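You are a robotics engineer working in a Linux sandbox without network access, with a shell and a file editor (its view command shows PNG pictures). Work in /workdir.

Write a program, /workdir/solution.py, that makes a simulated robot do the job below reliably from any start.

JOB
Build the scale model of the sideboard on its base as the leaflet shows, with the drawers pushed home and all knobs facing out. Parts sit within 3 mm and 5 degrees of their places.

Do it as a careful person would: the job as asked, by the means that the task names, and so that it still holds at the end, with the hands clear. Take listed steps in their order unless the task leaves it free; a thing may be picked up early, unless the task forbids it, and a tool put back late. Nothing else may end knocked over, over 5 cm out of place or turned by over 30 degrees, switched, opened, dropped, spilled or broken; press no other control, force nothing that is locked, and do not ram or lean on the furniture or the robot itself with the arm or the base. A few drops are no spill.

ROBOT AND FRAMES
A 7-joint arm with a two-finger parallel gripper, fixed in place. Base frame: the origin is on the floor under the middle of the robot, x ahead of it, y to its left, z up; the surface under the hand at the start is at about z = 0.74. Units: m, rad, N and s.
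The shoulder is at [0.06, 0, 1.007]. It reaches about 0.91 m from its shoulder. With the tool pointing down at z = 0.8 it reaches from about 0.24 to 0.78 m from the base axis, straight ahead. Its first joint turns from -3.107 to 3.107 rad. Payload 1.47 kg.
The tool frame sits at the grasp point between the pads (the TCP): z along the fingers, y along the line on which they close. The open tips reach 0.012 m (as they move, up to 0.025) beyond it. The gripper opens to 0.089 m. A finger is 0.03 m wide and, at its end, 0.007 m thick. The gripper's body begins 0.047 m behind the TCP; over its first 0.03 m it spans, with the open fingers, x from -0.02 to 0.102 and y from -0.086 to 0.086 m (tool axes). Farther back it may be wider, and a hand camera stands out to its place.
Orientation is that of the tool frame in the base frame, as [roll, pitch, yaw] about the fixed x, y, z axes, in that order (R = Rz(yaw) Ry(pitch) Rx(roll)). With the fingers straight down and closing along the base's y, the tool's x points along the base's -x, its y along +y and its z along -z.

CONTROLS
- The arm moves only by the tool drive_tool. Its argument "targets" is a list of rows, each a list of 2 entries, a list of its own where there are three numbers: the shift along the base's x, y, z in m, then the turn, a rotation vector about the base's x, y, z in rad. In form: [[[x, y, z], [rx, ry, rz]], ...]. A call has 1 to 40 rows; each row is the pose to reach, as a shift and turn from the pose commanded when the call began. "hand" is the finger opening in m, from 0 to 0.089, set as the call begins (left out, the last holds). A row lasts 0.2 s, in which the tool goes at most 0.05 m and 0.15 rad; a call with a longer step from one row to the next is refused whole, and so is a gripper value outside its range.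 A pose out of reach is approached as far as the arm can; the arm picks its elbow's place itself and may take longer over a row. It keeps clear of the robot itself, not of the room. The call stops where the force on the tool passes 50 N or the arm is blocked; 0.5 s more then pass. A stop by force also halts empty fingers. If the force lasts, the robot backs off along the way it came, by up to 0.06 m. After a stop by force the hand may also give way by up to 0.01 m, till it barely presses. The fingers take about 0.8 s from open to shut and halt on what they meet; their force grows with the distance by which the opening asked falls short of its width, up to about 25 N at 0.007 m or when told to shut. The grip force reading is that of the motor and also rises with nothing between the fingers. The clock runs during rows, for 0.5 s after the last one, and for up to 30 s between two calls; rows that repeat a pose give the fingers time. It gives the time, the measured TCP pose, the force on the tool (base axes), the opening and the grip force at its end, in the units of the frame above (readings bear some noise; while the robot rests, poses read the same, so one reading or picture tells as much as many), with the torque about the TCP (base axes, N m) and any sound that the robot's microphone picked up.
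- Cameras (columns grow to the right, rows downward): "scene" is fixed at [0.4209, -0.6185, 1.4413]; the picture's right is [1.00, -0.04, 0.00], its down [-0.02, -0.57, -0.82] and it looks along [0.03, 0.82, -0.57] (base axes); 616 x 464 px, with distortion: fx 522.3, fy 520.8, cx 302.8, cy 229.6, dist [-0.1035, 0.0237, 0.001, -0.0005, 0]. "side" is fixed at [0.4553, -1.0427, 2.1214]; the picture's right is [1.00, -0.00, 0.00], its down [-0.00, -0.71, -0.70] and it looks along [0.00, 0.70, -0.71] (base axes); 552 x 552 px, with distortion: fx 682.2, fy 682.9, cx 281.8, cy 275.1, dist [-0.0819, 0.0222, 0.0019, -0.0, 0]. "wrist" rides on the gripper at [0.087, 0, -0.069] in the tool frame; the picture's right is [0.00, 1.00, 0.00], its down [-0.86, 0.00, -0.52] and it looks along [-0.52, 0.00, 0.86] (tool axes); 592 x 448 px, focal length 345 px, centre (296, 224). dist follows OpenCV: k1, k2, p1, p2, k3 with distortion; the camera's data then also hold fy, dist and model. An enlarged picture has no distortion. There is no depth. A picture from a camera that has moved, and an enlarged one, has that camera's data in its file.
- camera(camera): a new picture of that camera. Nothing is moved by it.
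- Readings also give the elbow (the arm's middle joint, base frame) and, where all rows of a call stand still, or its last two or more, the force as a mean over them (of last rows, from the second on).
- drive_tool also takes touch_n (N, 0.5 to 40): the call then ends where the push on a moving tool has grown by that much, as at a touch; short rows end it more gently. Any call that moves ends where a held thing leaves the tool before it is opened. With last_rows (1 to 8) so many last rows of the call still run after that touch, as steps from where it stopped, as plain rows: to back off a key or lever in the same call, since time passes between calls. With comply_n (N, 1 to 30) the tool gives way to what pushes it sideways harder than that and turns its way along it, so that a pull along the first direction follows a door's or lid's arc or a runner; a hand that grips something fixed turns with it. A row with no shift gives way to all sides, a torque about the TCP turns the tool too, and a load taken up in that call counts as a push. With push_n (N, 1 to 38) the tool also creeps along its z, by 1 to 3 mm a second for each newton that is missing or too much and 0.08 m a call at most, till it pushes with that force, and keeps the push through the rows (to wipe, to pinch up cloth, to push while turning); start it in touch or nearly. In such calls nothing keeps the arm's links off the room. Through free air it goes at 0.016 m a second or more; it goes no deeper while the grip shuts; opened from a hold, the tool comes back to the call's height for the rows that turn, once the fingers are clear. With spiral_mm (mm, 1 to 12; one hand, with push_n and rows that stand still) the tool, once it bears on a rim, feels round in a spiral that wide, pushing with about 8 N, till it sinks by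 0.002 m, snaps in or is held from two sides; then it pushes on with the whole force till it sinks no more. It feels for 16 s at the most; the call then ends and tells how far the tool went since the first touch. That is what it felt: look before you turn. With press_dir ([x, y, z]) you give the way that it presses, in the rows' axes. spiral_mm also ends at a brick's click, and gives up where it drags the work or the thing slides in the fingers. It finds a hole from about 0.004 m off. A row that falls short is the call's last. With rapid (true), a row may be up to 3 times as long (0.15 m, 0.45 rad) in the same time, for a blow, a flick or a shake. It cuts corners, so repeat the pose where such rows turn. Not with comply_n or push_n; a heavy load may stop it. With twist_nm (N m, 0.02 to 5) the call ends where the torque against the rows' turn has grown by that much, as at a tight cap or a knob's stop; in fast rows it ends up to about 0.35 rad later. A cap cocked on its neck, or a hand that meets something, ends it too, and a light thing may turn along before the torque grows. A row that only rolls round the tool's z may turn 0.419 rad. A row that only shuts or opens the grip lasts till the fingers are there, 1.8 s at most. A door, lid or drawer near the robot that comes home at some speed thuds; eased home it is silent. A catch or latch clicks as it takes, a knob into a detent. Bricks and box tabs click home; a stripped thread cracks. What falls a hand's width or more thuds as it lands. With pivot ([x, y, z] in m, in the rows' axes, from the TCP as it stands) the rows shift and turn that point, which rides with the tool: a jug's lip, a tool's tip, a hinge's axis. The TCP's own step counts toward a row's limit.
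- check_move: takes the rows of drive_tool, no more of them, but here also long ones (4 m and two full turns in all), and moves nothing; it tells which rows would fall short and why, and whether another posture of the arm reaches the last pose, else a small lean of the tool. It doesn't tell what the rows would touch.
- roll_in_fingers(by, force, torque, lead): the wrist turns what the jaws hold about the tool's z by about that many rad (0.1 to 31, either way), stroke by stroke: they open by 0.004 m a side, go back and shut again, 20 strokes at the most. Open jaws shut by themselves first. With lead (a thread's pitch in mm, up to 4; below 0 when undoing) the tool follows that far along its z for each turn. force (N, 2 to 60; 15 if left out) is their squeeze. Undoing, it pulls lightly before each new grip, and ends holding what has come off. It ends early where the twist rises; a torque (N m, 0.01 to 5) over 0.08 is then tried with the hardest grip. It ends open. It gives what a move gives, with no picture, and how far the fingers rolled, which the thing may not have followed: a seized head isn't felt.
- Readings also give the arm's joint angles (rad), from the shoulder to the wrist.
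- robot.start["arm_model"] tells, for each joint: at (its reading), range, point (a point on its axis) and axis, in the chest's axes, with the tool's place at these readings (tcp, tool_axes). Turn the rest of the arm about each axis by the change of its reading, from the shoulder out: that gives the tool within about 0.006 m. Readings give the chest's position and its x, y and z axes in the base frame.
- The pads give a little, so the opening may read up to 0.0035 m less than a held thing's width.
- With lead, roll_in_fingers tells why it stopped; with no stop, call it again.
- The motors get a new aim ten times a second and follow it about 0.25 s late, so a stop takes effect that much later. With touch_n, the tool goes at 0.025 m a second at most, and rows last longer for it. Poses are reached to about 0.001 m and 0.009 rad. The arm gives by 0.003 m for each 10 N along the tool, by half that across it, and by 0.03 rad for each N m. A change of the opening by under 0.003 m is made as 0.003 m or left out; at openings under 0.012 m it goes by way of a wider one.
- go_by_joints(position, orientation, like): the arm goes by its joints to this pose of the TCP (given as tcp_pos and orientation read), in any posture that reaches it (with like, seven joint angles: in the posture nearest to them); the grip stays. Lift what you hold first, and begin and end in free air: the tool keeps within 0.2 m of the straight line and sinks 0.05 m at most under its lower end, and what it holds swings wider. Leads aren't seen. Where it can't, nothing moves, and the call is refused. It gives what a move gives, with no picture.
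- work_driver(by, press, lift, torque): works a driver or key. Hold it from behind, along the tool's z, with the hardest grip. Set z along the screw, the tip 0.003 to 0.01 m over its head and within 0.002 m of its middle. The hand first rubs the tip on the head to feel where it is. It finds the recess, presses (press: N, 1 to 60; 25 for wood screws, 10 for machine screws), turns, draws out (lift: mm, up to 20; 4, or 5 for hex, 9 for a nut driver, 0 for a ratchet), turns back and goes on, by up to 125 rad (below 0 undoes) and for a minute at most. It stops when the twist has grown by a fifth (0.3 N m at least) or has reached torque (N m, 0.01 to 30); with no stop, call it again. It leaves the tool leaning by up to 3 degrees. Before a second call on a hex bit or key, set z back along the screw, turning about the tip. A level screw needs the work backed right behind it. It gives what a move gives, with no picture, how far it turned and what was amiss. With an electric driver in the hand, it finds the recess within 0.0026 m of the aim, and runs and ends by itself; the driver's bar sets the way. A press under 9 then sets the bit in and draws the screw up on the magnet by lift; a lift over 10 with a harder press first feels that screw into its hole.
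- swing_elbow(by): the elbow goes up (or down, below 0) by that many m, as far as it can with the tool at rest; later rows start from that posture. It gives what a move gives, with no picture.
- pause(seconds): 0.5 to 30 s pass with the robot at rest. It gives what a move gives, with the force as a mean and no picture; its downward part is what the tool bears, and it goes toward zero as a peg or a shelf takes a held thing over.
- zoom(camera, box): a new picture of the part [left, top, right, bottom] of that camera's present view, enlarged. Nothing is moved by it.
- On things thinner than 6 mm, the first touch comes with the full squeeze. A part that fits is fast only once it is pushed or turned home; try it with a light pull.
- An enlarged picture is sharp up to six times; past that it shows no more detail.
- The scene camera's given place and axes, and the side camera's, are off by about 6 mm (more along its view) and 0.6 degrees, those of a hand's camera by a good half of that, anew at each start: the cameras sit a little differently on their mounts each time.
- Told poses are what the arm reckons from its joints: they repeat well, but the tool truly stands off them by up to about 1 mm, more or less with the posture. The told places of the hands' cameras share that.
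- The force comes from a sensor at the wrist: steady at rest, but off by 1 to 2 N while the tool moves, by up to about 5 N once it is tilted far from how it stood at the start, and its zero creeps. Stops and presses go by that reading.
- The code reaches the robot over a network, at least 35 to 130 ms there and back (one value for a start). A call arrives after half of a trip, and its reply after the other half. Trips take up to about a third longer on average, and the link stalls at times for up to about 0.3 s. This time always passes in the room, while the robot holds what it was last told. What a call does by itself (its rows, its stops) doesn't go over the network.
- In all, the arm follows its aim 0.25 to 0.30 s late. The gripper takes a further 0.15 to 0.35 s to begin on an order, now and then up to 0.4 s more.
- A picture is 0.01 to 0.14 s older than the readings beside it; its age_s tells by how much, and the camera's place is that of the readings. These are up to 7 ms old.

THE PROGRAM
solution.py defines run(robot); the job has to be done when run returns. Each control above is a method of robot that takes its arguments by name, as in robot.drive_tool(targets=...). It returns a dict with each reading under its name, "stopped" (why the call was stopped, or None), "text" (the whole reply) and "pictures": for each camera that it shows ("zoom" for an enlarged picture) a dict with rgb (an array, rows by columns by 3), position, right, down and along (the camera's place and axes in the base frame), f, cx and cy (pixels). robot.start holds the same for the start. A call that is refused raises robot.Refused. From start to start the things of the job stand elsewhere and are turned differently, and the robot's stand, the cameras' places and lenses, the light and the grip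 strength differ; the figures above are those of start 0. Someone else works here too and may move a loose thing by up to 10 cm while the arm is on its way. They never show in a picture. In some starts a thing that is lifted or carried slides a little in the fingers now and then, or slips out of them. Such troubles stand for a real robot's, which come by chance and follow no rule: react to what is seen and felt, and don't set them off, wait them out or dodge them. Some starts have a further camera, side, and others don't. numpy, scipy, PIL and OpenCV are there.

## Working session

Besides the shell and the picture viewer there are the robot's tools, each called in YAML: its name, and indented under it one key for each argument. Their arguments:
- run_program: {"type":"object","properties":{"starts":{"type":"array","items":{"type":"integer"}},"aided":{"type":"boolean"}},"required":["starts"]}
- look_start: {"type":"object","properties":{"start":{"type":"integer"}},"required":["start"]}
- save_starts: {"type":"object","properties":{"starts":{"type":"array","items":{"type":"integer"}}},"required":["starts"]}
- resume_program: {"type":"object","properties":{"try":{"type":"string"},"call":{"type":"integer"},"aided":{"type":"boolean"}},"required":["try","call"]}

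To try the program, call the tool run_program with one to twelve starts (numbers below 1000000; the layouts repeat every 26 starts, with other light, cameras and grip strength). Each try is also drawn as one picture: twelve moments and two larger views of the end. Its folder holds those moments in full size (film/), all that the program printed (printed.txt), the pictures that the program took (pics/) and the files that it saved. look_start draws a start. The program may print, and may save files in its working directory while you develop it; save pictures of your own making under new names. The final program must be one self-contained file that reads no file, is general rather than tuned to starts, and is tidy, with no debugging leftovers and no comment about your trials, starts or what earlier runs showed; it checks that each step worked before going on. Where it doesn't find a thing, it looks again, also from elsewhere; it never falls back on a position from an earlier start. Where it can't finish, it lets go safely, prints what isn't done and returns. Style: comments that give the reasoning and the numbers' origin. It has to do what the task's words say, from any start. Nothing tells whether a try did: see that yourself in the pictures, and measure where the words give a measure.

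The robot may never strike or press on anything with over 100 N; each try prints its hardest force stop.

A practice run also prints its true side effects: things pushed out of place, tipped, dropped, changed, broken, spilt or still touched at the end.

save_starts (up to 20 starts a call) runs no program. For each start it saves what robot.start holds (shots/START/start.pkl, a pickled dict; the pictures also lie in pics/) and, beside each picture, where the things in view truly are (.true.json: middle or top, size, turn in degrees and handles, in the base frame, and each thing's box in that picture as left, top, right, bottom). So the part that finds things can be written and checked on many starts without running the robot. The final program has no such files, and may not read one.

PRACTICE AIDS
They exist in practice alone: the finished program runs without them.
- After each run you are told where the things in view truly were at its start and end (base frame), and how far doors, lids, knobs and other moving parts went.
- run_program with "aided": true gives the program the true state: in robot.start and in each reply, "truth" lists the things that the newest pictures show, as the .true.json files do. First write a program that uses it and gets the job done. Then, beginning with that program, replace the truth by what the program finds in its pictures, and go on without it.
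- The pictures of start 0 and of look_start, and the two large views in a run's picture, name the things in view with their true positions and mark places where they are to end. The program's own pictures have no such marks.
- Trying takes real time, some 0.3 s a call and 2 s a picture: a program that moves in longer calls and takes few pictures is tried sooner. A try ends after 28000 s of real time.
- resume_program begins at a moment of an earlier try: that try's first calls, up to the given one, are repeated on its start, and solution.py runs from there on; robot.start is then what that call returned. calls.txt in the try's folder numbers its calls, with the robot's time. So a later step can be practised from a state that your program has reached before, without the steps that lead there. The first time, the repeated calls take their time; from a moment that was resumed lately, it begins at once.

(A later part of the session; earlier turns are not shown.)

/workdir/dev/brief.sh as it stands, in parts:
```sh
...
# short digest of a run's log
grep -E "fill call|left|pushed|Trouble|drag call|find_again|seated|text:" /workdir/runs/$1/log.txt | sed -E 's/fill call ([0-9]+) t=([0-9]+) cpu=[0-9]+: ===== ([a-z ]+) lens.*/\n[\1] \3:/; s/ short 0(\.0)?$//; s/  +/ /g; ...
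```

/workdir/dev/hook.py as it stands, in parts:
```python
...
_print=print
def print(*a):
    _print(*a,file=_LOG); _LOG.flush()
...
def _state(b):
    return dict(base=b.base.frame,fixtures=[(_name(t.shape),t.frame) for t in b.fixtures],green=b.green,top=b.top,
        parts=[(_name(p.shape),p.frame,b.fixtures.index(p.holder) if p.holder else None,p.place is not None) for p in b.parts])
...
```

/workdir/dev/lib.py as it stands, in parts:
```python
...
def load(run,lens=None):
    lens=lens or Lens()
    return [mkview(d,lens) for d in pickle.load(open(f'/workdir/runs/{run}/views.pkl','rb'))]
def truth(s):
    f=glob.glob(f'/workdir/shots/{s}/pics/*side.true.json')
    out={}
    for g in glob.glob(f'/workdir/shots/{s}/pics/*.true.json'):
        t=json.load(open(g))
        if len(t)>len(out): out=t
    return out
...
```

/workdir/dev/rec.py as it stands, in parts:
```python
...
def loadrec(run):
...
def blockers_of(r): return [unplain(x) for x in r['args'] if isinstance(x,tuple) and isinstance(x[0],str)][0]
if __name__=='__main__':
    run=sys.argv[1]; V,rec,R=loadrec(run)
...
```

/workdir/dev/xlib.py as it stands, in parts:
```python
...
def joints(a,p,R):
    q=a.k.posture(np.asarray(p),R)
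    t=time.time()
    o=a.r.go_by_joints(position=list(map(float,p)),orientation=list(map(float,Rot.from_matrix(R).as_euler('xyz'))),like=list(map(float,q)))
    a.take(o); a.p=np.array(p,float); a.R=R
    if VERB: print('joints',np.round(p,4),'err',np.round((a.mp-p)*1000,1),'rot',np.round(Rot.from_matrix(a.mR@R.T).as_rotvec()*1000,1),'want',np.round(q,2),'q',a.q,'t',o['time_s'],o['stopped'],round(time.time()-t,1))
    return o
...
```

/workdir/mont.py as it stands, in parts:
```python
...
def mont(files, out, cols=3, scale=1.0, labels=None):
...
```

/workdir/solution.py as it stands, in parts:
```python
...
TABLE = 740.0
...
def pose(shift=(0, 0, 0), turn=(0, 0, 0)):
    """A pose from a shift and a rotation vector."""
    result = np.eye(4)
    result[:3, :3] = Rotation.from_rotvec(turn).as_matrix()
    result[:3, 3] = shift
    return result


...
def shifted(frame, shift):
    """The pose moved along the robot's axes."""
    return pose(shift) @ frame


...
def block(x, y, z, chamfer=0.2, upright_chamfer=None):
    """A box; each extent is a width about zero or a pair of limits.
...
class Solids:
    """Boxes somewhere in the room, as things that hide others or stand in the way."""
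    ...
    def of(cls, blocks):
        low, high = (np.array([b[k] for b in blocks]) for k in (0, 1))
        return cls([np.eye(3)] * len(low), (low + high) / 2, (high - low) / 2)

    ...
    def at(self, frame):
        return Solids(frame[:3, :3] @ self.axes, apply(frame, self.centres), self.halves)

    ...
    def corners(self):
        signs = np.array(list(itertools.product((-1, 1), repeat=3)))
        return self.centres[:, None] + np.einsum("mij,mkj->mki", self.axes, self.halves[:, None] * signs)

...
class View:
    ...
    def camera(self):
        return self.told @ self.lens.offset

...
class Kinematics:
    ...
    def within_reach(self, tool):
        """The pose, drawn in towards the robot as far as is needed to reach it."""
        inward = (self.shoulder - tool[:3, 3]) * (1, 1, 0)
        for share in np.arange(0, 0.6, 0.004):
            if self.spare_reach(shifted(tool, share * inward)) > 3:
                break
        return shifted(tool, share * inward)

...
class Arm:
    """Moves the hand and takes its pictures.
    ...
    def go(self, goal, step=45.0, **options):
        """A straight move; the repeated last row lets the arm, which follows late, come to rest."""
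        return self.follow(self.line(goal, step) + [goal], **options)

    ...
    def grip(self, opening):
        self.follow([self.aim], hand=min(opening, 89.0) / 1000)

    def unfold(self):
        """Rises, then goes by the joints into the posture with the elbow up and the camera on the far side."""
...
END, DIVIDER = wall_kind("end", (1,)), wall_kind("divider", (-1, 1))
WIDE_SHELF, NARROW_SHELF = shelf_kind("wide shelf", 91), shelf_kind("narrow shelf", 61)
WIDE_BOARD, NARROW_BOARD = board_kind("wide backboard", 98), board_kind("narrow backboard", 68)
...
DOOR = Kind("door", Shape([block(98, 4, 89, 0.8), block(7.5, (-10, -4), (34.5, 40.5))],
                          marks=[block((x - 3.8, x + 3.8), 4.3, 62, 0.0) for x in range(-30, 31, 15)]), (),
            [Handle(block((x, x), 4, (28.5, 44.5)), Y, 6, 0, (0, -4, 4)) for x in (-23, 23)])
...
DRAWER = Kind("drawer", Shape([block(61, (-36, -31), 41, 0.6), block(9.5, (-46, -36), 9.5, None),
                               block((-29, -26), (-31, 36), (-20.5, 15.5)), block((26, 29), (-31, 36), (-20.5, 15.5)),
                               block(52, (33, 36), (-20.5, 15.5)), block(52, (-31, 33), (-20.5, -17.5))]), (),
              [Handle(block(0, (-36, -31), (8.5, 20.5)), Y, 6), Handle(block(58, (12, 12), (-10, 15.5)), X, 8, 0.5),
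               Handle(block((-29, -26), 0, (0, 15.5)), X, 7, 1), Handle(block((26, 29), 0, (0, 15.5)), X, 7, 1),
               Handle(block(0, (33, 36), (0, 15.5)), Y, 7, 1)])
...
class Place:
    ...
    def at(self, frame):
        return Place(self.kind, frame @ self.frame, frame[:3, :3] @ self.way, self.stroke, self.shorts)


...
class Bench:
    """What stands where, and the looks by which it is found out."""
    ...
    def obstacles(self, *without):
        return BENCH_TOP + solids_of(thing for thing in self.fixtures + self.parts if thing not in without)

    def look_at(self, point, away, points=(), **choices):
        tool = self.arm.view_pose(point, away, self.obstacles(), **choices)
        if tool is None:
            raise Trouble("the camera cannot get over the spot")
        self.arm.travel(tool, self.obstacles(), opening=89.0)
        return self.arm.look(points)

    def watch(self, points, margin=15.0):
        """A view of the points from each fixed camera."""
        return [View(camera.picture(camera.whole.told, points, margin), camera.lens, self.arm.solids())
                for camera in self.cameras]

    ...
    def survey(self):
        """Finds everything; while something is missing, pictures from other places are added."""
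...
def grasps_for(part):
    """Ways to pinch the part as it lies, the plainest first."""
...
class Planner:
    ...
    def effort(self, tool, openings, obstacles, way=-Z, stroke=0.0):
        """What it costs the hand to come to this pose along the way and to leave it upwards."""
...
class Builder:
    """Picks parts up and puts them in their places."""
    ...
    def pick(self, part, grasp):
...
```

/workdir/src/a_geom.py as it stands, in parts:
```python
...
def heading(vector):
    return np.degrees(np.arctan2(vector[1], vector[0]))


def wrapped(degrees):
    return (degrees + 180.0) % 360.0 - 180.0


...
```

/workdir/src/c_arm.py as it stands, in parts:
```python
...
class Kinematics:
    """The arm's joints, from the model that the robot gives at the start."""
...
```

View /workdir/runs/013_start2/film.png

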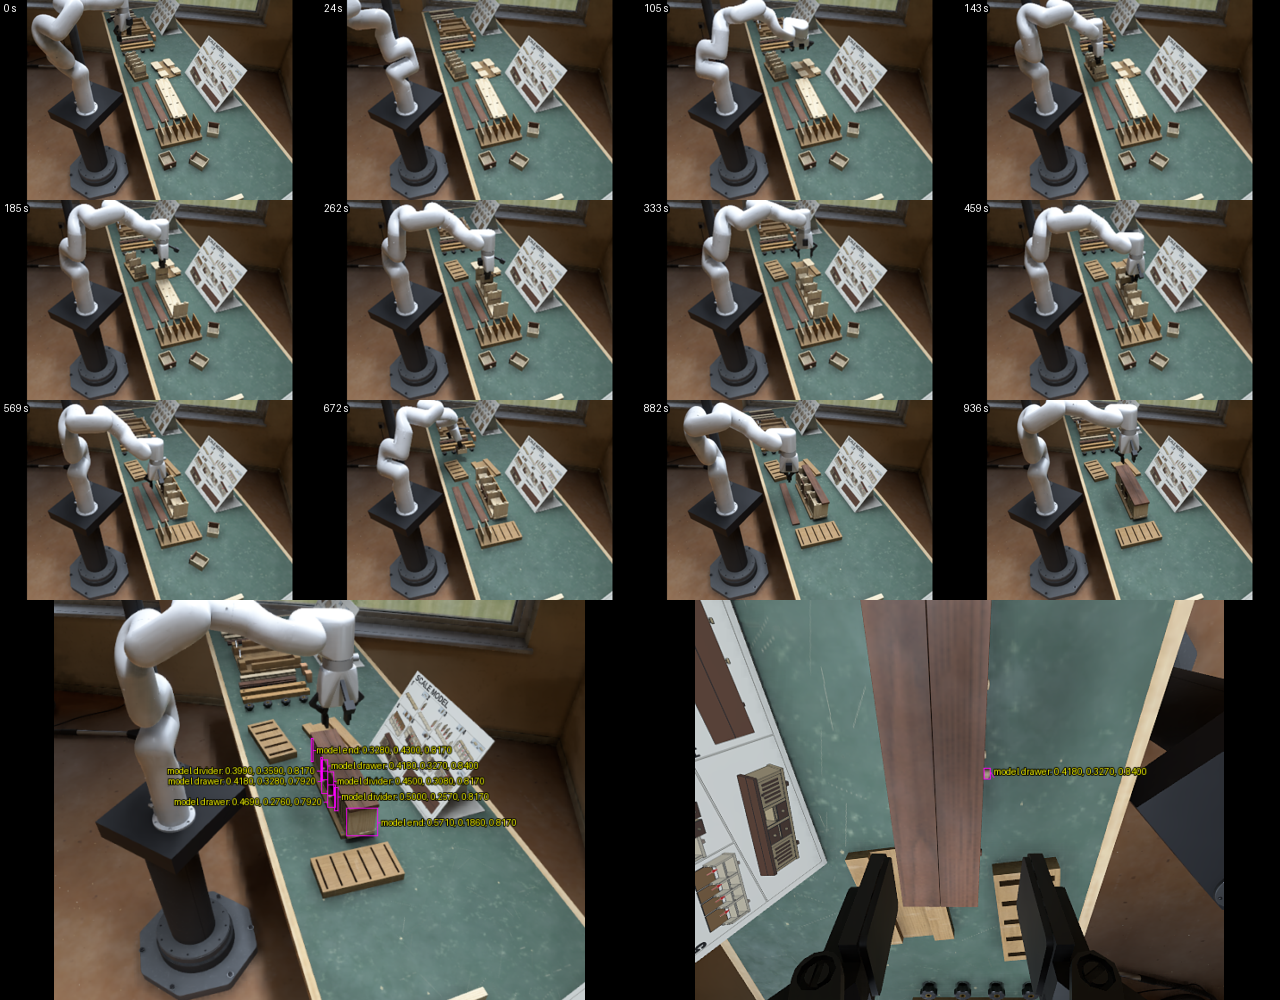

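```bash
cd /workdir && tail -32 runs/013_start2/log.txt | cut -c1-200; cat runs/013_start2/printed.txt | tail
```

```text
      call 559 t=841 drive_tool stopped: stopped in row 6: the force on the tool changed by as much as was asked; the commanded pose now lies on the row's line, as far along as the tool got F=[0.9, -0
pick call 561 t=845 cpu=119: top plank at (343.1 218.6 745.1 | 0.0 0.1 -41.5) cost 1.00 tool [ 38. 358. 771. -79.   0.   0.]
    #315 come_over locate PLANK pics [241, 242] score 0.15 shown 87 d=(1.9 5.4 0.0 | -0.0 -0.0 3.7)
Trouble: the top plank is not where it was
find_again call 567 t=852 cpu=120: top plank at (343.1 218.6 745.1 | 0.0 0.1 -41.5)
pick call 571 t=860 cpu=124: top plank at (342.0 217.9 745.9 | 0.0 -0.0 147.1) cost 1.00 tool [ 38. 356. 771. 109.   0.   0.]
    #316 come_over locate PLANK pics [245, 246] score 0.96 shown 94 d=(0.6 0.4 -0.1 | -0.0 -0.0 -0.0)
put call 579 t=879 cpu=124: (0.0 -21.0 95.5 | 0.0 -0.0 -0.0) w=41.6 q=[ 0.8 -0.  -0.2  2.7 -0.   0.5 -1.9]
      call 580 t=882 drive_tool stopped: stopped in row 9: the held thing left the tool; the commanded pose is now the measured one F=[0.9, 0.4, 0.4] w=0.0
Trouble: the arm stopped on its way: stopped in row 9: the held thing left the tool; the commanded pose is now the measured one
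find_again call 582 t=883 cpu=124: top plank at (341.3 217.9 745.8 | 0.0 -0.1 147.1)
pick call 586 t=890 cpu=129: top plank at (350.0 221.0 746.1 | 0.0 -0.0 133.1) cost 1.00 tool [ 37. 365. 772.  96.   0.   0.]
    #317 come_over locate PLANK pics [249, 250] score 0.96 shown 95 d=(0.7 0.4 -0.1 | -0.0 -0.0 0.0)
put call 594 t=909 cpu=129: (0.0 -21.0 95.5 | 0.0 -0.0 -0.0) w=41.6 q=[ 0.7  0.  -0.1  2.6  0.   0.5 -1.7]
    #318 look_round refine guide pics [251] score 0.00 shown 0 d=(0.0 0.0 0.0 | 0.0 -0.0 -0.0)
    #319 look_round refine guide pics [252] score 0.86 shown 236 d=(-0.2 0.6 0.0 | 0.0 -0.0 0.0)
    #320 look_round refine guide pics [253] score 0.93 shown 330 d=(-0.2 0.7 0.0 | 0.0 -0.0 0.0)
    #321 look_in_hand refine PLANK pics [251, 252, 253] score 0.86 shown 171 d=(-0.3 -0.8 -0.8 | 0.0 0.1 0.2)
    #322 look_in_hand locate PLANK pics [251, 252, 253] score 0.89 shown 172 d=(-0.9 -0.4 -1.3 | -0.0 0.1 0.2)
    #323 look_round refine guide pics [254] score 0.00 shown 0 d=(0.0 0.0 0.0 | 0.0 -0.0 -0.0)
    #324 look_round refine guide pics [255] score 0.83 shown 181 d=(-0.5 0.7 0.1 | 0.0 -0.0 0.0)
    #325 look_round refine guide pics [256] score 0.96 shown 252 d=(-0.2 0.9 0.0 | 0.0 -0.0 0.0)
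    #326 look_in_hand refine PLANK pics [254, 255, 256] score 0.87 shown 171 d=(0.3 -0.2 -0.0 | 0.0 0.0 0.0)
    #327 look_in_hand locate PLANK pics [254, 255, 256] score 0.87 shown 171 d=(0.3 -0.2 -0.0 | 0.0 0.0 0.0)
  left 0.0 short 4.7
      call 611 t=932 drive_tool stopped: stopped in row 10: the force on the tool changed by as much as was asked; the commanded pose now lies on the row's line, as far along as the tool got F=[1.0, 0
  pushed 0.3
    #328 look_round refine guide pics [257] score 0.00 shown 0 d=(0.0 0.0 0.0 | 0.0 -0.0 -0.0)
    #329 look_round refine guide pics [258] score 0.82 shown 154 d=(0.0 0.6 0.0 | -0.0 0.0 0.0)
    #330 look_round refine guide pics [259] score 0.95 shown 183 d=(0.0 0.7 0.1 | 0.0 -0.0 -0.0)
    #331 check locate PLANK pics [257, 258, 259] score 0.92 shown 156 d=(-0.5 0.4 -0.5 | -0.3 0.2 0.2)
  seated: [-0.5  0.4 -0.5] 0.4 0.92
trouble t=575 the drawer is not where it was
trouble t=599 the arm stopped on its way: stopped in row 5: the held thing left the tool; the commanded pose is now the 
trouble t=695 the arm stopped on its way: stopped in row 5: the held thing left the tool; the commanded pose is now the 
trouble t=850 the top plank is not where it was
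trouble t=882 the arm stopped on its way: stopped in row 9: the held thing left the tool; the commanded pose is now the 
end t=936 cpu=132
```

```bash
cd /workdir && grep -B3 -H "left the tool" runs/*/log.txt | grep -E "pick call|put call|stopped: " | grep -v Trouble | sed -E 's/runs\///; s/log.txt.//; s/cpu=[0-9]+//; s/the held thing.*one//' | cut -c1-170; python3 - <<'E'
import pickle,numpy as np
R=pickle.load(open('/workdir/runs/013_start2/rec.pkl','rb'))
C=R['calls']
for i,(n,name,a,rep) in enumerate(C):
    if rep.get('stopped') and 'left the tool' in rep['stopped']:
        for m in C[i-2:i+1]:
            print(m[0],m[1],len(m[2].get('targets',[])),m[3]['time_s'],m[3]['tcp_pos'],m[3]['gripper_width'])
        print(np.array(a['targets'])[:10,0].round(3).tolist())
        print(rep['text'][:600])
q=np.array([c[3]['joint angles'] for c in C if 'joint angles' in c[3]])
print(q[::25].round(2))
E
```

```text
012_start2/pick call 333 t=578 : drawer at (771.0 -31.4 760.5 | 0.0 -0.0 -100.1) cost 0.00 tool [ -2. 678. 794. -98.   0.  -0.]
012_start2/put call 339 t=591 : (36.0 -3.0 20.5 | -0.0 0.0 0.0) w=4.8 q=[ 0.3  1.  -0.5  1.1  0.4  1.1  1.5]
012_start2/      call 340 t=592 drive_tool stopped: stopped in row 4:  F=[0.4, -0.4, 1.1] w=0.0
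012_start3/pick call 261 t=479 : drawer at (436.2 -565.5 760.4 | -0.2 -0.1 72.9) cost 0.00 tool [-55. 705. 793. 128.   0.  -0.]
012_start3/put call 267 t=493 : (-36.0 -3.0 20.5 | -0.0 -0.0 -0.0) w=4.7 q=[-0.6  1.2 -0.9  0.8  0.8  1.4 -2.5]
012_start3/      call 268 t=495 drive_tool stopped: stopped in row 8:  F=[0.4, 0.4, 0.1] w=0.0
012_start4/pick call 260 t=476 : narrow backboard at (698.2 7.7 792.6 | 0.1 0.2 -41.4) cost 0.00 tool [  1. 638. 846. -42.   0.   0.]
012_start4/      call 266 t=486 drive_tool stopped: stopped in row 3:  F=[-0.2, -0.3, -0.4] w=0.0
013_start2/pick call 387 t=584 : drawer at (764.1 184.0 760.5 | 0.1 0.0 -164.3) cost 0.40 tool [ 17. 726. 795.  -2.  -0.  -8.]
013_start2/put call 393 t=597 : (36.0 -3.0 20.5 | 0.0 -0.0 -0.0) w=4.8 q=[ 0.2  1.   0.1  1.  -0.1  1.   0.1]
013_start2/      call 394 t=599 drive_tool stopped: stopped in row 5:  F=[1.0, -0.3, 0.3] w=0.0
013_start2/pick call 446 t=682 : drawer at (60.4 612.1 760.5 | 0.0 0.0 -45.0) cost 0.00 tool [ 92. 589. 793.  43.  -0.  -0.]
013_start2/put call 452 t=694 : (-36.0 -3.0 68.5 | 0.0 -0.0 -0.0) w=4.8 q=[ 1.2  0.6  0.5  1.7 -0.4  0.9 -0.5]
013_start2/      call 453 t=695 drive_tool stopped: stopped in row 5:  F=[0.9, 0.3, 0.0] w=0.0
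013_start2/pick call 571 t=860 : top plank at (342.0 217.9 745.9 | 0.0 -0.0 147.1) cost 1.00 tool [ 38. 356. 771. 109.   0.   0.]
013_start2/put call 579 t=879 : (0.0 -21.0 95.5 | 0.0 -0.0 -0.0) w=41.6 q=[ 0.8 -0.  -0.2  2.7 -0.   0.5 -1.9]
013_start2/      call 580 t=882 drive_tool stopped: stopped in row 9:  F=[0.9, 0.4, 0.4] w=0.0
392 drive_tool 1 596.2 [0.7526, 0.216, 0.7955] 0.0048
393 drive_tool 3 597.4 [0.7532, 0.2162, 0.8151] 0.0048
394 drive_tool 29 599.2 [0.7525, 0.2161, 0.9458] 0.0
[[0.0, 0.0, 0.033], [0.0, 0.0, 0.066], [0.0, 0.0, 0.1], [0.0, 0.0, 0.133], [0.0, 0.0, 0.133], [-0.022, 0.002, 0.133], [-0.043, 0.004, 0.133], [-0.064, 0.006, 0.133], [-0.086, 0.007, 0.133], [-0.107, 0.007, 0.133]]
time_s: 599.2
tcp_pos: [0.7525, 0.2161, 0.9458]
orientation: [3.139, -0.139, 0.274]
contact_force: [1.0, -0.3, 0.3]
moment: [0.04, 0.17, 0.01]
gripper_width: 0.0
grip_force: 21.3
joint angles: [0.257, 0.939, 0.117, 0.737, -0.105, 1.33, 0.065]
elbow: [0.317, 0.074, 1.138]
joints allow a turn about the tool's z of: [3.142, -3.316]
chest position: [0.0, -0.0, 1.0069]
chest axes: [[1.0, 0.0, 0.0], [0.0, 1.0, 0.0], [0.0, 0.0, 1.0]]
stopped in row 5: the held thing left the tool; the commanded pose is now the measured one
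451 drive_tool 1 692.6 [0.0343, 0.5877, 0.7936] 0.0048
452 drive_tool 3 693.8 [0.0346, 0.5878, 0.8133] 0.0048
453 drive_tool 24 695.3 [0.0351, 0.5875, 0.953] 0.0
[[0.0, 0.0, 0.035], [0.0, 0.0, 0.07], [0.0, 0.0, 0.106], [0.0, 0.0, 0.141], [0.0, 0.0, 0.141], [0.037, -0.016, 0.141], [0.072, -0.034, 0.141], [0.104, -0.055, 0.141], [0.135, -0.077, 0.141], [0.162, -0.101, 0.141]]
time_s: 695.3
tcp_pos: [0.0351, 0.5875, 0.953]
orientation: [-3.138, 0.0, 2.356]
contact_force: [0.9, 0.3, 0.0]
moment: [-0.05, 0.15, -0.02]
gripper_width: 0.0
grip_force: 22.6
joint angles: [1.147, 0.476, 0.593, 1.531, -0.272, 1.222, -0.572]
elbow: [0.1039, 0.17, 1.2479]
joints allow a turn about the tool's z of: [3.84, -2.793]
chest position: [0.0, -0.0, 1.0069]
chest axes: [[1.0, 0.0, 0.0], [0.0, 1.0, 0.0], [0.0, 0.0, 1.0]]
stopped in row 5: the held thing left the tool; the commanded pose is now the measured one
578 drive_tool 1 878.1 [0.3407, 0.2178, 0.7713] 0.0416
579 drive_tool 3 879.3 [0.3412, 0.2176, 0.7913] 0.0416
580 drive_tool 28 881.6 [0.3543, 0.2282, 0.9249] 0.0
[[0.0, 0.0, 0.033], [0.0, 0.0, 0.067], [0.0, 0.0, 0.1], [0.0, 0.0, 0.133], [0.0, 0.0, 0.133], [0.004, 0.003, 0.133], [0.007, 0.006, 0.133], [0.011, 0.009, 0.133], [0.014, 0.011, 0.133], [0.018, 0.014, 0.133]]
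time_s: 881.6
tcp_pos: [0.3543, 0.2282, 0.9249]
orientation: [-3.138, 0.0, 2.093]
contact_force: [0.9, 0.4, 0.4]
moment: [-0.04, 0.16, -0.02]
gripper_width: 0.0
grip_force: 15.1
joint angles: [0.803, -0.276, -0.138, 2.449, -0.044, 0.969, -1.396]
elbow: [0.045, -0.0262, 1.303]
joints allow a turn about the tool's z of: [4.887, -1.745]
chest position: [0.0, -0.0, 1.0069]
chest axes: [[1.0, 0.0, 0.0], [0.0, 1.0, 0.0], [0.0, 0.0, 1.0]]
heard: thud
stopped in row 9: the held thing left the tool; the commanded pose is now the measured one
[[ 1.37 -0.4   0.    1.88  0.    1.67 -1.77]
 [ 1.35  0.06 -0.    2.35  0.07  0.72  0.36]
 [ 1.63  0.26 -0.01  2.02  0.    0.87  0.69]
 [ 1.31  0.02 -0.04  2.4   0.    0.73  0.33]
 [ 1.3   0.86 -0.28  1.36  0.27  0.95  1.59]
 [ 1.02  0.27 -0.47  2.07  0.26  0.84  1.18]
 [ 1.18  0.26 -0.29  1.86  0.08  1.04  1.64]
 [ 0.84  0.32 -0.26  1.91  0.1   0.92  1.31]
 [ 0.49 -0.07  0.23  2.54  0.03  0.66  1.49]
 [ 0.32  0.96  0.08  1.13 -0.11  0.92  0.26]
 [ 1.6   0.64  0.06  1.74 -0.48  0.61  1.24]
 [ 0.19  0.14 -0.15  2.18  0.03  0.82  0.81]
 [ 0.31 -0.08  0.26  2.78  0.05  0.44  1.3 ]
 [ 1.04 -0.33  0.05  2.64  0.03  0.83 -1.5 ]
 [ 0.55  0.08  0.11  2.13 -0.01  0.93  1.46]]
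```

```bash
cd /workdir && grep -hE "^put call|joint 1|^pick" runs/012_start2/log.txt | sed -E 's/cpu=[0-9]+//; s/\(.*\)//' | cut -c1-210 | tail -32; grep -h "^put call" runs/01[123]_start*/log.txt | sed -E 's/.*q=\[ *//; s/\]//' | awk '{a=$3<0?-$3:$3; if(a>0.7) n++; t++} END{print n,t}'
```

```text
pick call 178 t=320 : wide shelf at  cost 0.00 tool [  75.  589.  776. -111.    0.    0.]
put call 184 t=332 :  w=56.1 q=[ 1.9  0.8 -0.8  1.7  0.6  1.   1.5]
pick call 194 t=346 : narrow shelf at  cost 0.00 tool [  65.  559.  776. -101.   -0.    0.]
put call 200 t=356 :  w=56.1 q=[ 1.8  0.7 -0.8  1.8  0.6  0.9  1.4]
pick call 210 t=370 : narrow shelf at  cost 0.00 tool [ 63. 653. 776. -99.   0.   0.]
put call 216 t=382 :  w=56.1 q=[ 1.6  1.  -0.7  1.3  0.6  1.1  1.4]
pick call 226 t=397 : wide shelf at  cost 0.00 tool [  72.  679.  776. -108.   -0.    0.]
put call 232 t=409 :  w=56.1 q=[ 1.6  1.  -0.7  1.1  0.6  1.2  1.6]
pick call 242 t=425 : wide backboard at  cost 0.00 tool [ 11. 606. 846. -56.   0.  -0.]
put call 248 t=435 :  w=4.0 q=[ 0.8  0.7 -0.9  1.6  0.6  1.1  0.6]
pick call 258 t=453 : narrow backboard at  cost 0.00 tool [  6. 545. 845. -51.   0.  -0.]
put call 264 t=464 :  w=4.0 q=[ 0.9  0.6 -0.9  1.9  0.5  1.   0.5]
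pick call 274 t=481 : narrow backboard at  cost 0.00 tool [  9. 575. 846. -54.   0.   0.]
put call 280 t=491 :  w=4.0 q=[ 0.9  0.6 -0.9  1.7  0.6  1.1  0.6]
pick call 290 t=508 : wide backboard at  cost 0.00 tool [ 13. 638. 845. -58.   1.  -0.]
put call 296 t=518 :  w=4.0 q=[ 0.8  0.8 -0.8  1.4  0.6  1.2  0.7]
pick call 306 t=534 : drawer at  cost 0.00 tool [-11. 616. 793.  63.  -0.  -0.]
put call 312 t=545 :  w=4.8 q=[ 0.2  0.7 -0.5  1.5  0.4  1.  -1.4]
pick call 333 t=578 : drawer at  cost 0.00 tool [ -2. 678. 794. -98.   0.  -0.]
put call 339 t=591 :  w=4.8 q=[ 0.3  1.  -0.5  1.1  0.4  1.1  1.5]
pick call 346 t=601 : drawer at  cost 0.00 tool [ -2. 681. 794. -98.   0.   0.]
put call 352 t=616 :  w=4.8 q=[ 0.3  1.  -0.5  1.1  0.5  1.2  1.5]
pick call 370 t=645 : drawer at  cost 0.40 tool [ 17. 726. 795.  -2.  -0.  -8.]
put call 376 t=656 :  w=4.8 q=[ 0.5  1.  -0.3  1.   0.3  1.  -0.1]
pick call 386 t=675 : door at  cost 0.00 tool [  3. 472. 845. -48.   0.  -0.]
put call 393 t=690 :  w=4.0 q=[ 0.4  0.1 -0.4  2.2  0.1  0.8  0.8]
pick call 424 t=730 : door at  cost 0.00 tool [  6. 501. 845. -51.   0.  -0.]
put call 430 t=740 :  w=4.0 q=[ 0.3  0.2 -0.2  2.1  0.1  0.8  0.8]
pick call 440 t=757 : top plank at  cost 0.00 tool [ 32. 323. 765. -77.   0.   0.]
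put call 448 t=770 :  w=41.6 q=[ 0.4 -0.1  0.1  2.8  0.   0.5  1.3]
pick call 471 t=801 : top plank at  cost 1.00 tool [ 38. 357. 771. -79.   0.  -0.]
put call 479 t=812 :  w=41.6 q=[ 0.2 -0.   0.5  2.6  0.   0.5  1.4]
49 189
```

```bash
cd /workdir && grep -H "joint 1" runs/*/log.txt | cut -c1-330 | head -8; f=$(grep -l "joint 1" runs/*/log.txt | head -1); grep -hE "^put call|joint 1|^pick" $f | sed -E 's/cpu=[0-9]+//; s/\(.*\)//' | cut -c1-110 | head -24
```

```text
runs/012_start2/log.txt:      call 31 t=103 text: out of reach, approached as far as the arm can: row 15 (row 15: joint 1 at its end (1 is at the shoulder); short by 0.018 m and 0.035 rad)
runs/012_start2/log.txt:      call 59 t=148 text: out of reach, approached as far as the arm can: row 11 (row 11: joint 1 at its end (1 is at the shoulder); short by 0.037 m and 0.017 rad)
runs/012_start2/log.txt:      call 61 t=149 text: out of reach, approached as far as the arm can: row 1 (row 1: joint 1 at its end (1 is at the shoulder); short by 0.033 m and 0.017 rad)
runs/012_start2/log.txt:      call 62 t=152 text: out of reach, approached as far as the arm can: row 8 (row 8: joint 1 at its end (1 is at the shoulder); short by 0.005 m and 0.0 rad)
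runs/012_start2/log.txt:      call 66 t=156 text: out of reach, approached as far as the arm can: row 4 (row 4: joint 1 at its end (1 is at the shoulder); short by 0.023 m and 0.017 rad)
runs/012_start2/log.txt:      call 88 t=193 text: out of reach, approached as far as the arm can: row 21 (row 21: joint 1 at its end (1 is at the shoulder); short by 0.01 m and 0.017 rad)
runs/012_start2/log.txt:      call 115 t=239 text: out of reach, approached as far as the arm can: row 22 (row 22: joint 1 at its end (1 is at the shoulder); short by 0.037 m and 0.07 rad)
      call 31 t=103 text: out of reach, approached as far as the arm can: row 15 
pick call 42 t=116 : end at  cost 0.00 tool [ 78. 435. 847. -25.   2.  -1.]
put call 48 t=130 :  w=10.1 q=[ 3.  -0.5 -1.6  2.3 -0.6  0.9  0.8]
pick call 58 t=145 : end at  cost 0.00 tool [ 89. 486. 847. -36.  -2.   2.]
      call 59 t=148 text: out of reach, approached as far as the arm can: row 11 
      call 61 t=149 text: out of reach, approached as far as the arm can: row 1 
      call 62 t=152 text: out of reach, approached as far as the arm can: row 8 
      call 66 t=156 text: out of reach, approached as far as the arm can: row 4 
pick call 87 t=188 : divider at  cost 0.00 tool [ 93. 511. 847. -39.  -0.  -0.]
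      call 88 t=193 text: out of reach, approached as far as the arm can: row 21 
pick call 114 t=233 : divider at  cost 0.00 tool [ 84. 458. 847. -30.   0.   0.]
      call 115 t=239 text: out of reach, approached as far as the arm can: row 22 
put call 121 t=251 :  w=10.1 q=[ 2.1  0.1 -0.7  2.2  0.1  0.8  0.4]
pick call 134 t=268 : divider at  cost 0.00 tool [ 73. 419. 848. -19.  -0.  -0.]
put call 140 t=279 :  w=10.1 q=[ 2.  -0.  -0.7  2.4 -0.   0.8  0.4]
pick call 178 t=320 : wide shelf at  cost 0.00 tool [  75.  589.  776. -111.    0.    0.]
put call 184 t=332 :  w=56.1 q=[ 1.9  0.8 -0.8  1.7  0.6  1.   1.5]
pick call 194 t=346 : narrow shelf at  cost 0.00 tool [  65.  559.  776. -101.   -0.    0.]
put call 200 t=356 :  w=56.1 q=[ 1.8  0.7 -0.8  1.8  0.6  0.9  1.4]
pick call 210 t=370 : narrow shelf at  cost 0.00 tool [ 63. 653. 776. -99.   0.   0.]
put call 216 t=382 :  w=56.1 q=[ 1.6  1.  -0.7  1.3  0.6  1.1  1.4]
pick call 226 t=397 : wide shelf at  cost 0.00 tool [  72.  679.  776. -108.   -0.    0.]
put call 232 t=409 :  w=56.1 q=[ 1.6  1.  -0.7  1.1  0.6  1.2  1.6]
pick call 242 t=425 : wide backboard at  cost 0.00 tool [ 11. 606. 846. -56.   0.  -0.]
```

```bash
cd /workdir && python3 - <<'E'
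from dev.lib import *
for s in range(13):
    t=truth(s)
    st=pickle.load(open(f'shots/{s}/start.pkl','rb'))
    K=Kinematics(st)
    if s==0: print(t[0] if isinstance(t,list) else list(t.items())[0]); print(K.length,K.behind,K.aside,K.shoulder)
    out=[]
    items=t if isinstance(t,list) else t.get('things',t)
    for o in items:
        n=o.get('name'); p=np.array(o.get('middle',o.get('top')))*1000
        d=p[:2]-K.shoulder[:2]
        out.append((n,np.linalg.norm(d),wrapped(2*(o.get('turn',o.get('turn_deg',0))-heading(d)))/2))
    def top(name): 
        l=sorted([(round(r),round(a)) for n,r,a in out if name in n])
        return l[-2:] if l else None
    print(s,K.shoulder.round(),'shelf',top('shelf'),'wall',max((top('end') or [(0,0)])[-1],(top('divider') or [(0,0)])[-1]),'board',top('back'),'drawer',top('drawer'))
E
```

```text
('time_s', 0.0)
648.7932454228193 246.86021192295175 76.00826119150031 [  59.9    0.  1006.9]Traceback (most recent call last):
  File "<stdin>", line 10, in <module>
TypeError: unsupported operand type(s) for *: 'NoneType' and 'int'
```

```bash
cd /workdir && python3 -c "
import json,glob
t=json.load(open(glob.glob('shots/1/pics/*side.true.json')[0])); print({k:(v if not isinstance(v,list) else v[:2]) for k,v in t.items()})"
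```

```text
{'time_s': 0.0, 'things': [{'name': 'model end', 'centre': [0.015, 0.581, 0.8], 'size': [0.014, 0.08, 0.104], 'yaw': -41.0, 'tilt': 3, 'foot_top_z': [0.748, 0.852], 'box': [125, 231, 149, 265]}, {'name': 'model divider', 'centre': [-0.02, 0.611, 0.8], 'size': [0.018, 0.08, 0.104], 'yaw': -41.0, 'tilt': 0, 'foot_top_z': [0.748, 0.852], 'box': [116, 226, 141, 260]}]}
```

```bash
cd /workdir && python3 - <<'E'
from dev.lib import *
for s in range(13):
    items={}
    for g in glob.glob(f'/workdir/shots/{s}/pics/*.true.json'):
        for o in json.load(open(g))['things']: items[tuple(o['centre'])]=o
    st=pickle.load(open(f'shots/{s}/start.pkl','rb'))
    K=Kinematics(st)
    out=[]
    for o in items.values():
        n=o['name']; p=np.array(o['centre'])*1000
        d=p[:2]-K.shoulder[:2]
        out.append((n,np.linalg.norm(d),wrapped(2*(o['yaw']-heading(d)))/2))
    def top(name,k=2): 
        l=sorted([(round(r),round(a)) for n,r,a in out if name in n])
        return l[-k:] if l else None
    print(s,K.shoulder.round(),'side' in st['pictures'],'shelf',top('shelf'),'wall',top('divider',1),'board',top('back',1),'drawer',top('drawer'))
E
```

```text
0 [  60.    0. 1007.] True shelf [(664, 29), (714, 36)] wall [(554, 31)] board [(610, -62)] drawer [(646, 82), (783, 1)]
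1 [  60.   -0. 1007.] True shelf [(753, 70), (797, 62)] wall [(616, 42)] board [(662, -62)] drawer [(760, -64), (796, -54)]
2 [  60.    0. 1007.] True shelf [(652, 81), (679, 72)] wall [(511, 51)] board [(638, -58)] drawer [(707, 83), (728, 1)]
3 [  60.    0. 1007.] True shelf [(591, 34), (649, 41)] wall [(438, 46)] board [(578, -47)] drawer [(683, -51), (808, 10)]
4 [  60.   -0. 1007.] True shelf [(668, 83), (689, 74)] wall [(460, 54)] board [(691, -47)] drawer [(725, -30), (786, 59)]
5 [  60.    0. 1007.] True shelf [(585, 58), (648, 50)] wall [(553, 39)] board [(488, -45)] drawer [(633, -52), (718, 23)]
6 [  60.    0. 1007.] True shelf [(651, 61), (712, 53)] wall [(550, 44)] board [(615, -66)] drawer [(636, 16), (856, -14)]
7 [  60.    0. 1007.] True shelf [(660, 90), (668, -81)] wall [(474, 44)] board [(679, -45)] drawer [(769, -43), (820, 82)]
8 [  60.    0. 1007.] True shelf [(670, 89), (677, -82)] wall [(455, 50)] board [(692, -61)] drawer [(792, -38), (869, 73)]
9 [  60.   -0. 1007.] True shelf [(612, 64), (667, 56)] wall [(522, 45)] board [(589, -79)] drawer [(698, -66), (785, 21)]
10 [  60.    0. 1007.] True shelf [(734, 65), (786, 58)] wall [(626, 25)] board [(610, -73)] drawer [(735, 37), (816, 63)]
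11 [  60.    0. 1007.] True shelf [(577, 75), (615, 65)] wall [(465, 34)] board [(582, -57)] drawer [(774, -37), (817, -40)]
12 [  60.    0. 1007.] True shelf [(684, 73), (724, 64)] wall [(617, 43)] board [(725, -48)] drawer [(789, 25), (874, 9)]
```

```bash
cd /workdir && cat build.sh && cat > dev/drop.py <<'E'
# ---- dev: drop experiment (opens the fingers in the air, to collect rest poses)
_DROPS=[]
def _run(robot):
    arm = Arm(robot); bench = Bench(arm); arm.unfold(); bench.survey(); b = Builder(arm, bench)
    rng=np.random.default_rng(int(abs(bench.base.frame[0,3]*1000))%100000+_SEED)
    walls=[p for p in bench.parts if p.kind in (END,DIVIDER)]
    boards=[p for p in bench.parts if p.kind in (DOOR,WIDE_BOARD,NARROW_BOARD)]
    shelves=[p for p in bench.parts if p.kind in (WIDE_SHELF,NARROW_SHELF)]
    drawers=[p for p in bench.parts if p.kind is DRAWER]
    i=rng.integers(2); j=rng.integers(3)
    todo=[walls[i],walls[3+rng.integers(2)],boards[j],boards[j+3],shelves[0],shelves[3]]+drawers[:2]
    for part in todo:
        try:
            obs=bench.obstacles(part)
            g=min(grasps_for(part),key=lambda g:g.cost+b.planner.effort(part.frame@g.tool,(g.width,g.opening),obs))
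            b.pick(part,g)
            h=rng.uniform(30,135)
            up=arm.joints.within_reach(shifted(arm.aim,h*Z))
            arm.go(up)
            k=rng.uniform(0,1)
            arm.go(arm.joints.within_reach(shifted(up,np.r_[rng.normal(0,5*k,2),0])@pose(turn=np.radians(rng.normal(0,4*k,3)))))
            last=arm.at@b.held
            arm.grip(g.opening); b.part=None
            arm.go(arm.joints.within_reach(shifted(arm.aim,(150-h)*Z)))
            spot=np.r_[last[:2,3],TABLE+40]
            box=Solids.of([block(240,240,(-40,80))]).at(pose(spot)).corners()
            views=[bench.look_at(spot,330,slants=(sl,0,15),rolls=(ro,0)) for sl,ro in ((0,0),(31,90),(31,0),(31,-90))]+bench.watch(box,0)
            rep=robot.r.camera(camera='wrist')
            _DROPS.append(dict(part=bench.parts.index(part),last=last,h=h,k=k,views=[v.number for v in views],state=_state(bench),truth=rep.get('truth')))
        except Trouble as t:
            print('Trouble',t); _print('trouble',t)
            arm.grip(min(89,arm.opening+15)); arm.go(arm.joints.within_reach(shifted(arm.aim,80*Z)))
    _pickle.dump(_DROPS,open('drops.pkl','wb'))
_SEED=0
E
cat dev/hook.py dev/drop.py > /tmp/h.py && ./build.sh /tmp/h.py && tail -3 solution.py
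```

```text
#!/bin/bash
cd /workdir
python3 - "$@" <<'PY'
import glob,sys
parts=[open(f).read().strip('\n') for f in sorted(glob.glob('src/*.py'))]
parts+=[open(f).read() for f in sys.argv[1:]]
open('solution.py','w').write('\n\n\n'.join(parts)+'\n')
PY
python3 -c "import solution"
    _pickle.dump(_DROPS,open('drops.pkl','wb'))
_SEED=0
```

run_program:
  starts: [26,28,29,31]
  aided: true

```text
start 26: the program ran to its end; ended at 416 s after 217 calls; force stops 0; side effects: none; picture: runs/014_start26/film.png
truly, at the start (base frame, m): model end middle [-0.001, 0.512, 0.8], turned -50.0 degrees; model divider middle [-0.03, 0.547, 0.8], turned -50.0 degrees; model divider middle [0.029, 0.476, 0.8], turned -50.0 degrees; model divider middle [0.089, 0.406, 0.8], turned -50.0 degrees; model end middle [0.059, 0.441, 0.8], turned 130.0 degrees; wide model shelf middle [0.105, 0.662, 0.761], turned -65.0 degrees; wide model backboard middle [0.622, 0.127, 0.793], turned -47.0 degrees; narrow model shelf middle [0.151, 0.563, 0.761], turned -65.0 degrees; narrow model backboard middle [0.566, 0.076, 0.793], turned -47.0 degrees; narrow model shelf middle [0.238, 0.603, 0.761], turned -65.0 degrees; narrow model backboard middle [0.594, 0.101, 0.793], turned -47.0 degrees; wide model shelf middle [0.192, 0.702, 0.761], turned -65.0 degrees; wide model backboard middle [0.65, 0.153, 0.793], turned -47.0 degrees; model drawer middle [0.705, -0.038, 0.76], turned -101.0 degrees; model drawer middle [0.824, 0.173, 0.76], turned 14.0 degrees; model drawer middle [0.609, 0.307, 0.76], turned 51.0 degrees
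truly, at the end (base frame, m): model end middle [-0.001, 0.512, 0.8], turned -50.0 degrees; model divider middle [-0.021, 0.555, 0.811], turned -49.0 degrees; model divider middle [0.029, 0.476, 0.8], turned -50.0 degrees; model divider middle [0.069, 0.422, 0.807], turned -50.0 degrees; model end middle [0.054, 0.447, 0.799], turned 130.0 degrees; wide model shelf middle [0.107, 0.658, 0.761], turned -65.0 degrees; wide model backboard middle [0.623, 0.128, 0.793], turned -47.0 degrees; narrow model shelf middle [0.151, 0.563, 0.761], turned -65.0 degrees; narrow model backboard middle [0.566, 0.076, 0.793], turned -47.0 degrees; narrow model shelf middle [0.24, 0.605, 0.761], turned -63.0 degrees; narrow model backboard middle [0.609, 0.114, 0.803], turned -47.0 degrees; wide model shelf middle [0.192, 0.702, 0.761], turned -65.0 degrees; wide model backboard middle [0.65, 0.153, 0.793], turned -47.0 degrees; model drawer middle [0.597, -0.042, 0.76], turned 171.0 degrees; model drawer middle [0.824, 0.173, 0.76], turned 14.0 degrees; model drawer middle [0.624, 0.293, 0.76], turned 25.0 degrees
end t=415 cpu=63

start 28: the program ran to its end; ended at 380 s after 203 calls; force stops 0; side effects: none; picture: runs/014_start28/film.png
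truly, at the start (base frame, m): model end middle [0.07, 0.483, 0.8], turned -36.0 degrees; model divider middle [0.034, 0.51, 0.8], turned -36.0 degrees; model divider middle [0.108, 0.456, 0.8], turned -36.0 degrees; model divider middle [0.182, 0.401, 0.8], turned -36.0 degrees; model end middle [0.145, 0.428, 0.8], turned 144.0 degrees; wide model shelf middle [0.21, 0.569, 0.761], turned -36.0 degrees; wide model backboard middle [0.655, 0.113, 0.793], turned -45.0 degrees; narrow model shelf middle [0.298, 0.505, 0.761], turned -36.0 degrees; narrow model backboard middle [0.602, 0.06, 0.793], turned -45.0 degrees; narrow model shelf middle [0.355, 0.582, 0.761], turned -36.0 degrees; narrow model backboard middle [0.628, 0.087, 0.793], turned -45.0 degrees; wide model shelf middle [0.267, 0.647, 0.761], turned -36.0 degrees; wide model backboard middle [0.682, 0.14, 0.793], turned -45.0 degrees; model drawer middle [0.642, -0.103, 0.76], turned 52.0 degrees; model drawer middle [0.763, 0.189, 0.76], turned -164.0 degrees; model drawer middle [0.766, -0.031, 0.76], turned -100.0 degrees
truly, at the end (base frame, m): model end middle [0.085, 0.473, 0.803], turned -36.0 degrees; model divider middle [0.034, 0.51, 0.8], turned -36.0 degrees; model divider middle [0.107, 0.456, 0.8], turned -36.0 degrees; model divider middle [0.182, 0.401, 0.8], turned -36.0 degrees; model end middle [0.132, 0.436, 0.803], turned 144.0 degrees; wide model shelf middle [0.212, 0.568, 0.761], turned -38.0 degrees; wide model backboard middle [0.832, 0.095, 0.742], turned 169.0 degrees; narrow model shelf middle [0.298, 0.505, 0.761], turned -36.0 degrees; narrow model backboard middle [0.602, 0.06, 0.793], turned -45.0 degrees; narrow model shelf middle [0.353, 0.584, 0.761], turned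 -39.0 degrees; narrow model backboard middle [0.628, 0.087, 0.793], turned -45.0 degrees; wide model shelf middle [0.267, 0.647, 0.761], turned -36.0 degrees; wide model backboard middle [0.682, 0.14, 0.793], turned -45.0 degrees; model drawer middle [0.651, -0.111, 0.76], turned 74.0 degrees; model drawer middle [0.761, 0.21, 0.77], turned -117.0 degrees; model drawer middle [0.766, -0.031, 0.76], turned -100.0 degrees
trouble the door did not come up
end t=380 cpu=63

start 29: the program ran to its end; ended at 419 s after 217 calls; force stops 0; side effects: model door on the floor; picture: runs/014_start29/film.png
truly, at the start (base frame, m): model end middle [0.366, 0.269, 0.8], turned -88.0 degrees; model divider middle [0.365, 0.314, 0.8], turned -88.0 degrees; model divider middle [0.367, 0.222, 0.8], turned -88.0 degrees; model divider middle [0.37, 0.13, 0.8], turned -88.0 degrees; model end middle [0.369, 0.176, 0.8], turned 92.0 degrees; wide model shelf middle [0.554, 0.325, 0.761], turned -113.0 degrees; wide model backboard middle [0.448, -0.39, 0.793], turned -90.0 degrees; narrow model shelf middle [0.511, 0.225, 0.761], turned -113.0 degrees; narrow model backboard middle [0.372, -0.39, 0.793], turned -90.0 degrees; narrow model shelf middle [0.6, 0.188, 0.761], turned -113.0 degrees; narrow model backboard middle [0.41, -0.39, 0.793], turned -90.0 degrees; wide model shelf middle [0.642, 0.288, 0.761], turned -113.0 degrees; wide model backboard middle [0.486, -0.391, 0.793], turned -90.0 degrees; model drawer middle [0.59, -0.358, 0.76], turned 113.0 degrees; model drawer middle [0.442, -0.566, 0.76], turned 73.0 degrees; model drawer middle [0.678, -0.521, 0.76], turned 150.0 degrees
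truly, at the end (base frame, m): model end middle [0.385, 0.293, 0.811], turned -91.0 degrees; model divider middle [0.365, 0.32, 0.8], turned -88.0 degrees; model divider middle [0.367, 0.222, 0.8], turned -88.0 degrees; model divider middle [0.37, 0.13, 0.8], turned -88.0 degrees; model end middle [0.367, 0.172, 0.8], turned 92.0 degrees; wide model shelf middle [0.553, 0.325, 0.761], turned -113.0 degrees; wide model backboard middle [0.448, -0.39, 0.793], turned -90.0 degrees; narrow model shelf middle [0.511, 0.225, 0.761], turned -113.0 degrees; narrow model backboard middle [0.372, -0.39, 0.793], turned -90.0 degrees; narrow model shelf middle [0.596, 0.188, 0.761], turned -117.0 degrees; narrow model backboard middle [0.412, -0.383, 0.793], turned -90.0 degrees; wide model shelf middle [0.642, 0.288, 0.761], turned -113.0 degrees; wide model backboard middle [0.486, -0.39, 0.793], turned -90.0 degrees; model drawer middle [0.583, -0.381, 0.76], turned 117.0 degrees; model drawer middle [0.423, -0.506, 0.76], turned 42.0 degrees; model drawer middle [0.678, -0.521, 0.76], turned 150.0 degrees
end t=418 cpu=64

start 31: the program ran to its end; ended at 368 s after 187 calls; force stops 0; side effects: none; picture: runs/014_start31/film.png
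truly, at the start (base frame, m): model end middle [0.352, 0.428, 0.8], turned -82.0 degrees; model divider middle [0.346, 0.473, 0.8], turned -82.0 degrees; model divider middle [0.359, 0.382, 0.8], turned -82.0 degrees; model divider middle [0.371, 0.291, 0.8], turned -82.0 degrees; model end middle [0.365, 0.336, 0.8], turned 98.0 degrees; wide model shelf middle [0.48, 0.398, 0.761], turned -93.0 degrees; wide model backboard middle [0.425, -0.283, 0.793], turned -79.0 degrees; narrow model shelf middle [0.475, 0.29, 0.761], turned -93.0 degrees; narrow model backboard middle [0.351, -0.298, 0.793], turned -79.0 degrees; narrow model shelf middle [0.571, 0.285, 0.761], turned -93.0 degrees; narrow model backboard middle [0.388, -0.291, 0.793], turned -79.0 degrees; wide model shelf middle [0.575, 0.394, 0.761], turned -93.0 degrees; wide model backboard middle [0.463, -0.276, 0.793], turned -79.0 degrees; model drawer middle [0.53, -0.424, 0.76], turned -94.0 degrees; model drawer middle [0.694, -0.338, 0.76], turned 175.0 degrees; model drawer middle [0.324, -0.47, 0.76], turned 15.0 degrees
truly, at the end (base frame, m): model end middle [0.347, 0.413, 0.807], turned -83.0 degrees; model divider middle [0.346, 0.473, 0.8], turned -82.0 degrees; model divider middle [0.358, 0.388, 0.8], turned -82.0 degrees; model divider middle [0.371, 0.291, 0.8], turned -82.0 degrees; model end middle [0.361, 0.359, 0.807], turned 98.0 degrees; wide model shelf middle [0.48, 0.398, 0.761], turned -93.0 degrees; wide model backboard middle [0.402, -0.247, 0.804], turned -68.0 degrees; narrow model shelf middle [0.475, 0.29, 0.761], turned -93.0 degrees; narrow model backboard middle [0.351, -0.298, 0.793], turned -79.0 degrees; narrow model shelf middle [0.572, 0.287, 0.761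], turned -98.0 degrees; narrow model backboard middle [0.387, -0.291, 0.793], turned -79.0 degrees; wide model shelf middle [0.575, 0.394, 0.761], turned -93.0 degrees; wide model backboard middle [0.463, -0.276, 0.793], turned -79.0 degrees; model drawer middle [0.531, -0.424, 0.76], turned -99.0 degrees; model drawer middle [0.62, -0.4, 0.76], turned -178.0 degrees; model drawer middle [0.324, -0.47, 0.76], turned 15.0 degrees
trouble the fingers did not close on the wide shelf
trouble the drawer is not where it was
end t=368 cpu=65
```

```bash
cd /workdir && cat > dev/dropview.py <<'E'
from dev.rec import *
def drops(run): return pickle.load(open(f'/workdir/runs/{run}/drops.pkl','rb'))
if __name__=='__main__':
    ims=[]
    for run in sys.argv[2:]:
        V,rec,R=loadrec(run)
        for k,d in enumerate(drops(run)):
            name=d['state']['parts'][d['part']][0]
            if any(w in name for w in sys.argv[1].split(',')):
                im=V[d['views'][4]].image.astype(np.uint8)
                h,w=im.shape[:2]; im=cv2.resize(im[h//8:h*7//8,w//8:w*7//8],(320,240),interpolation=cv2.INTER_AREA)
                cv2.putText(im,f"{run[-2:]}.{k} {name} h{d['h']:.0f} k{d['k']:.1f}",(3,14),0,0.45,(255,255,0),1,cv2.LINE_AA)
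                ims.append(im)
    mont(ims,'v/a.png',4,1.0)
E
python3 -m dev.dropview END,DIV,DOOR,BOARD 014_start26 014_start28 014_start29 014_start31
```

```text
(no output)
```

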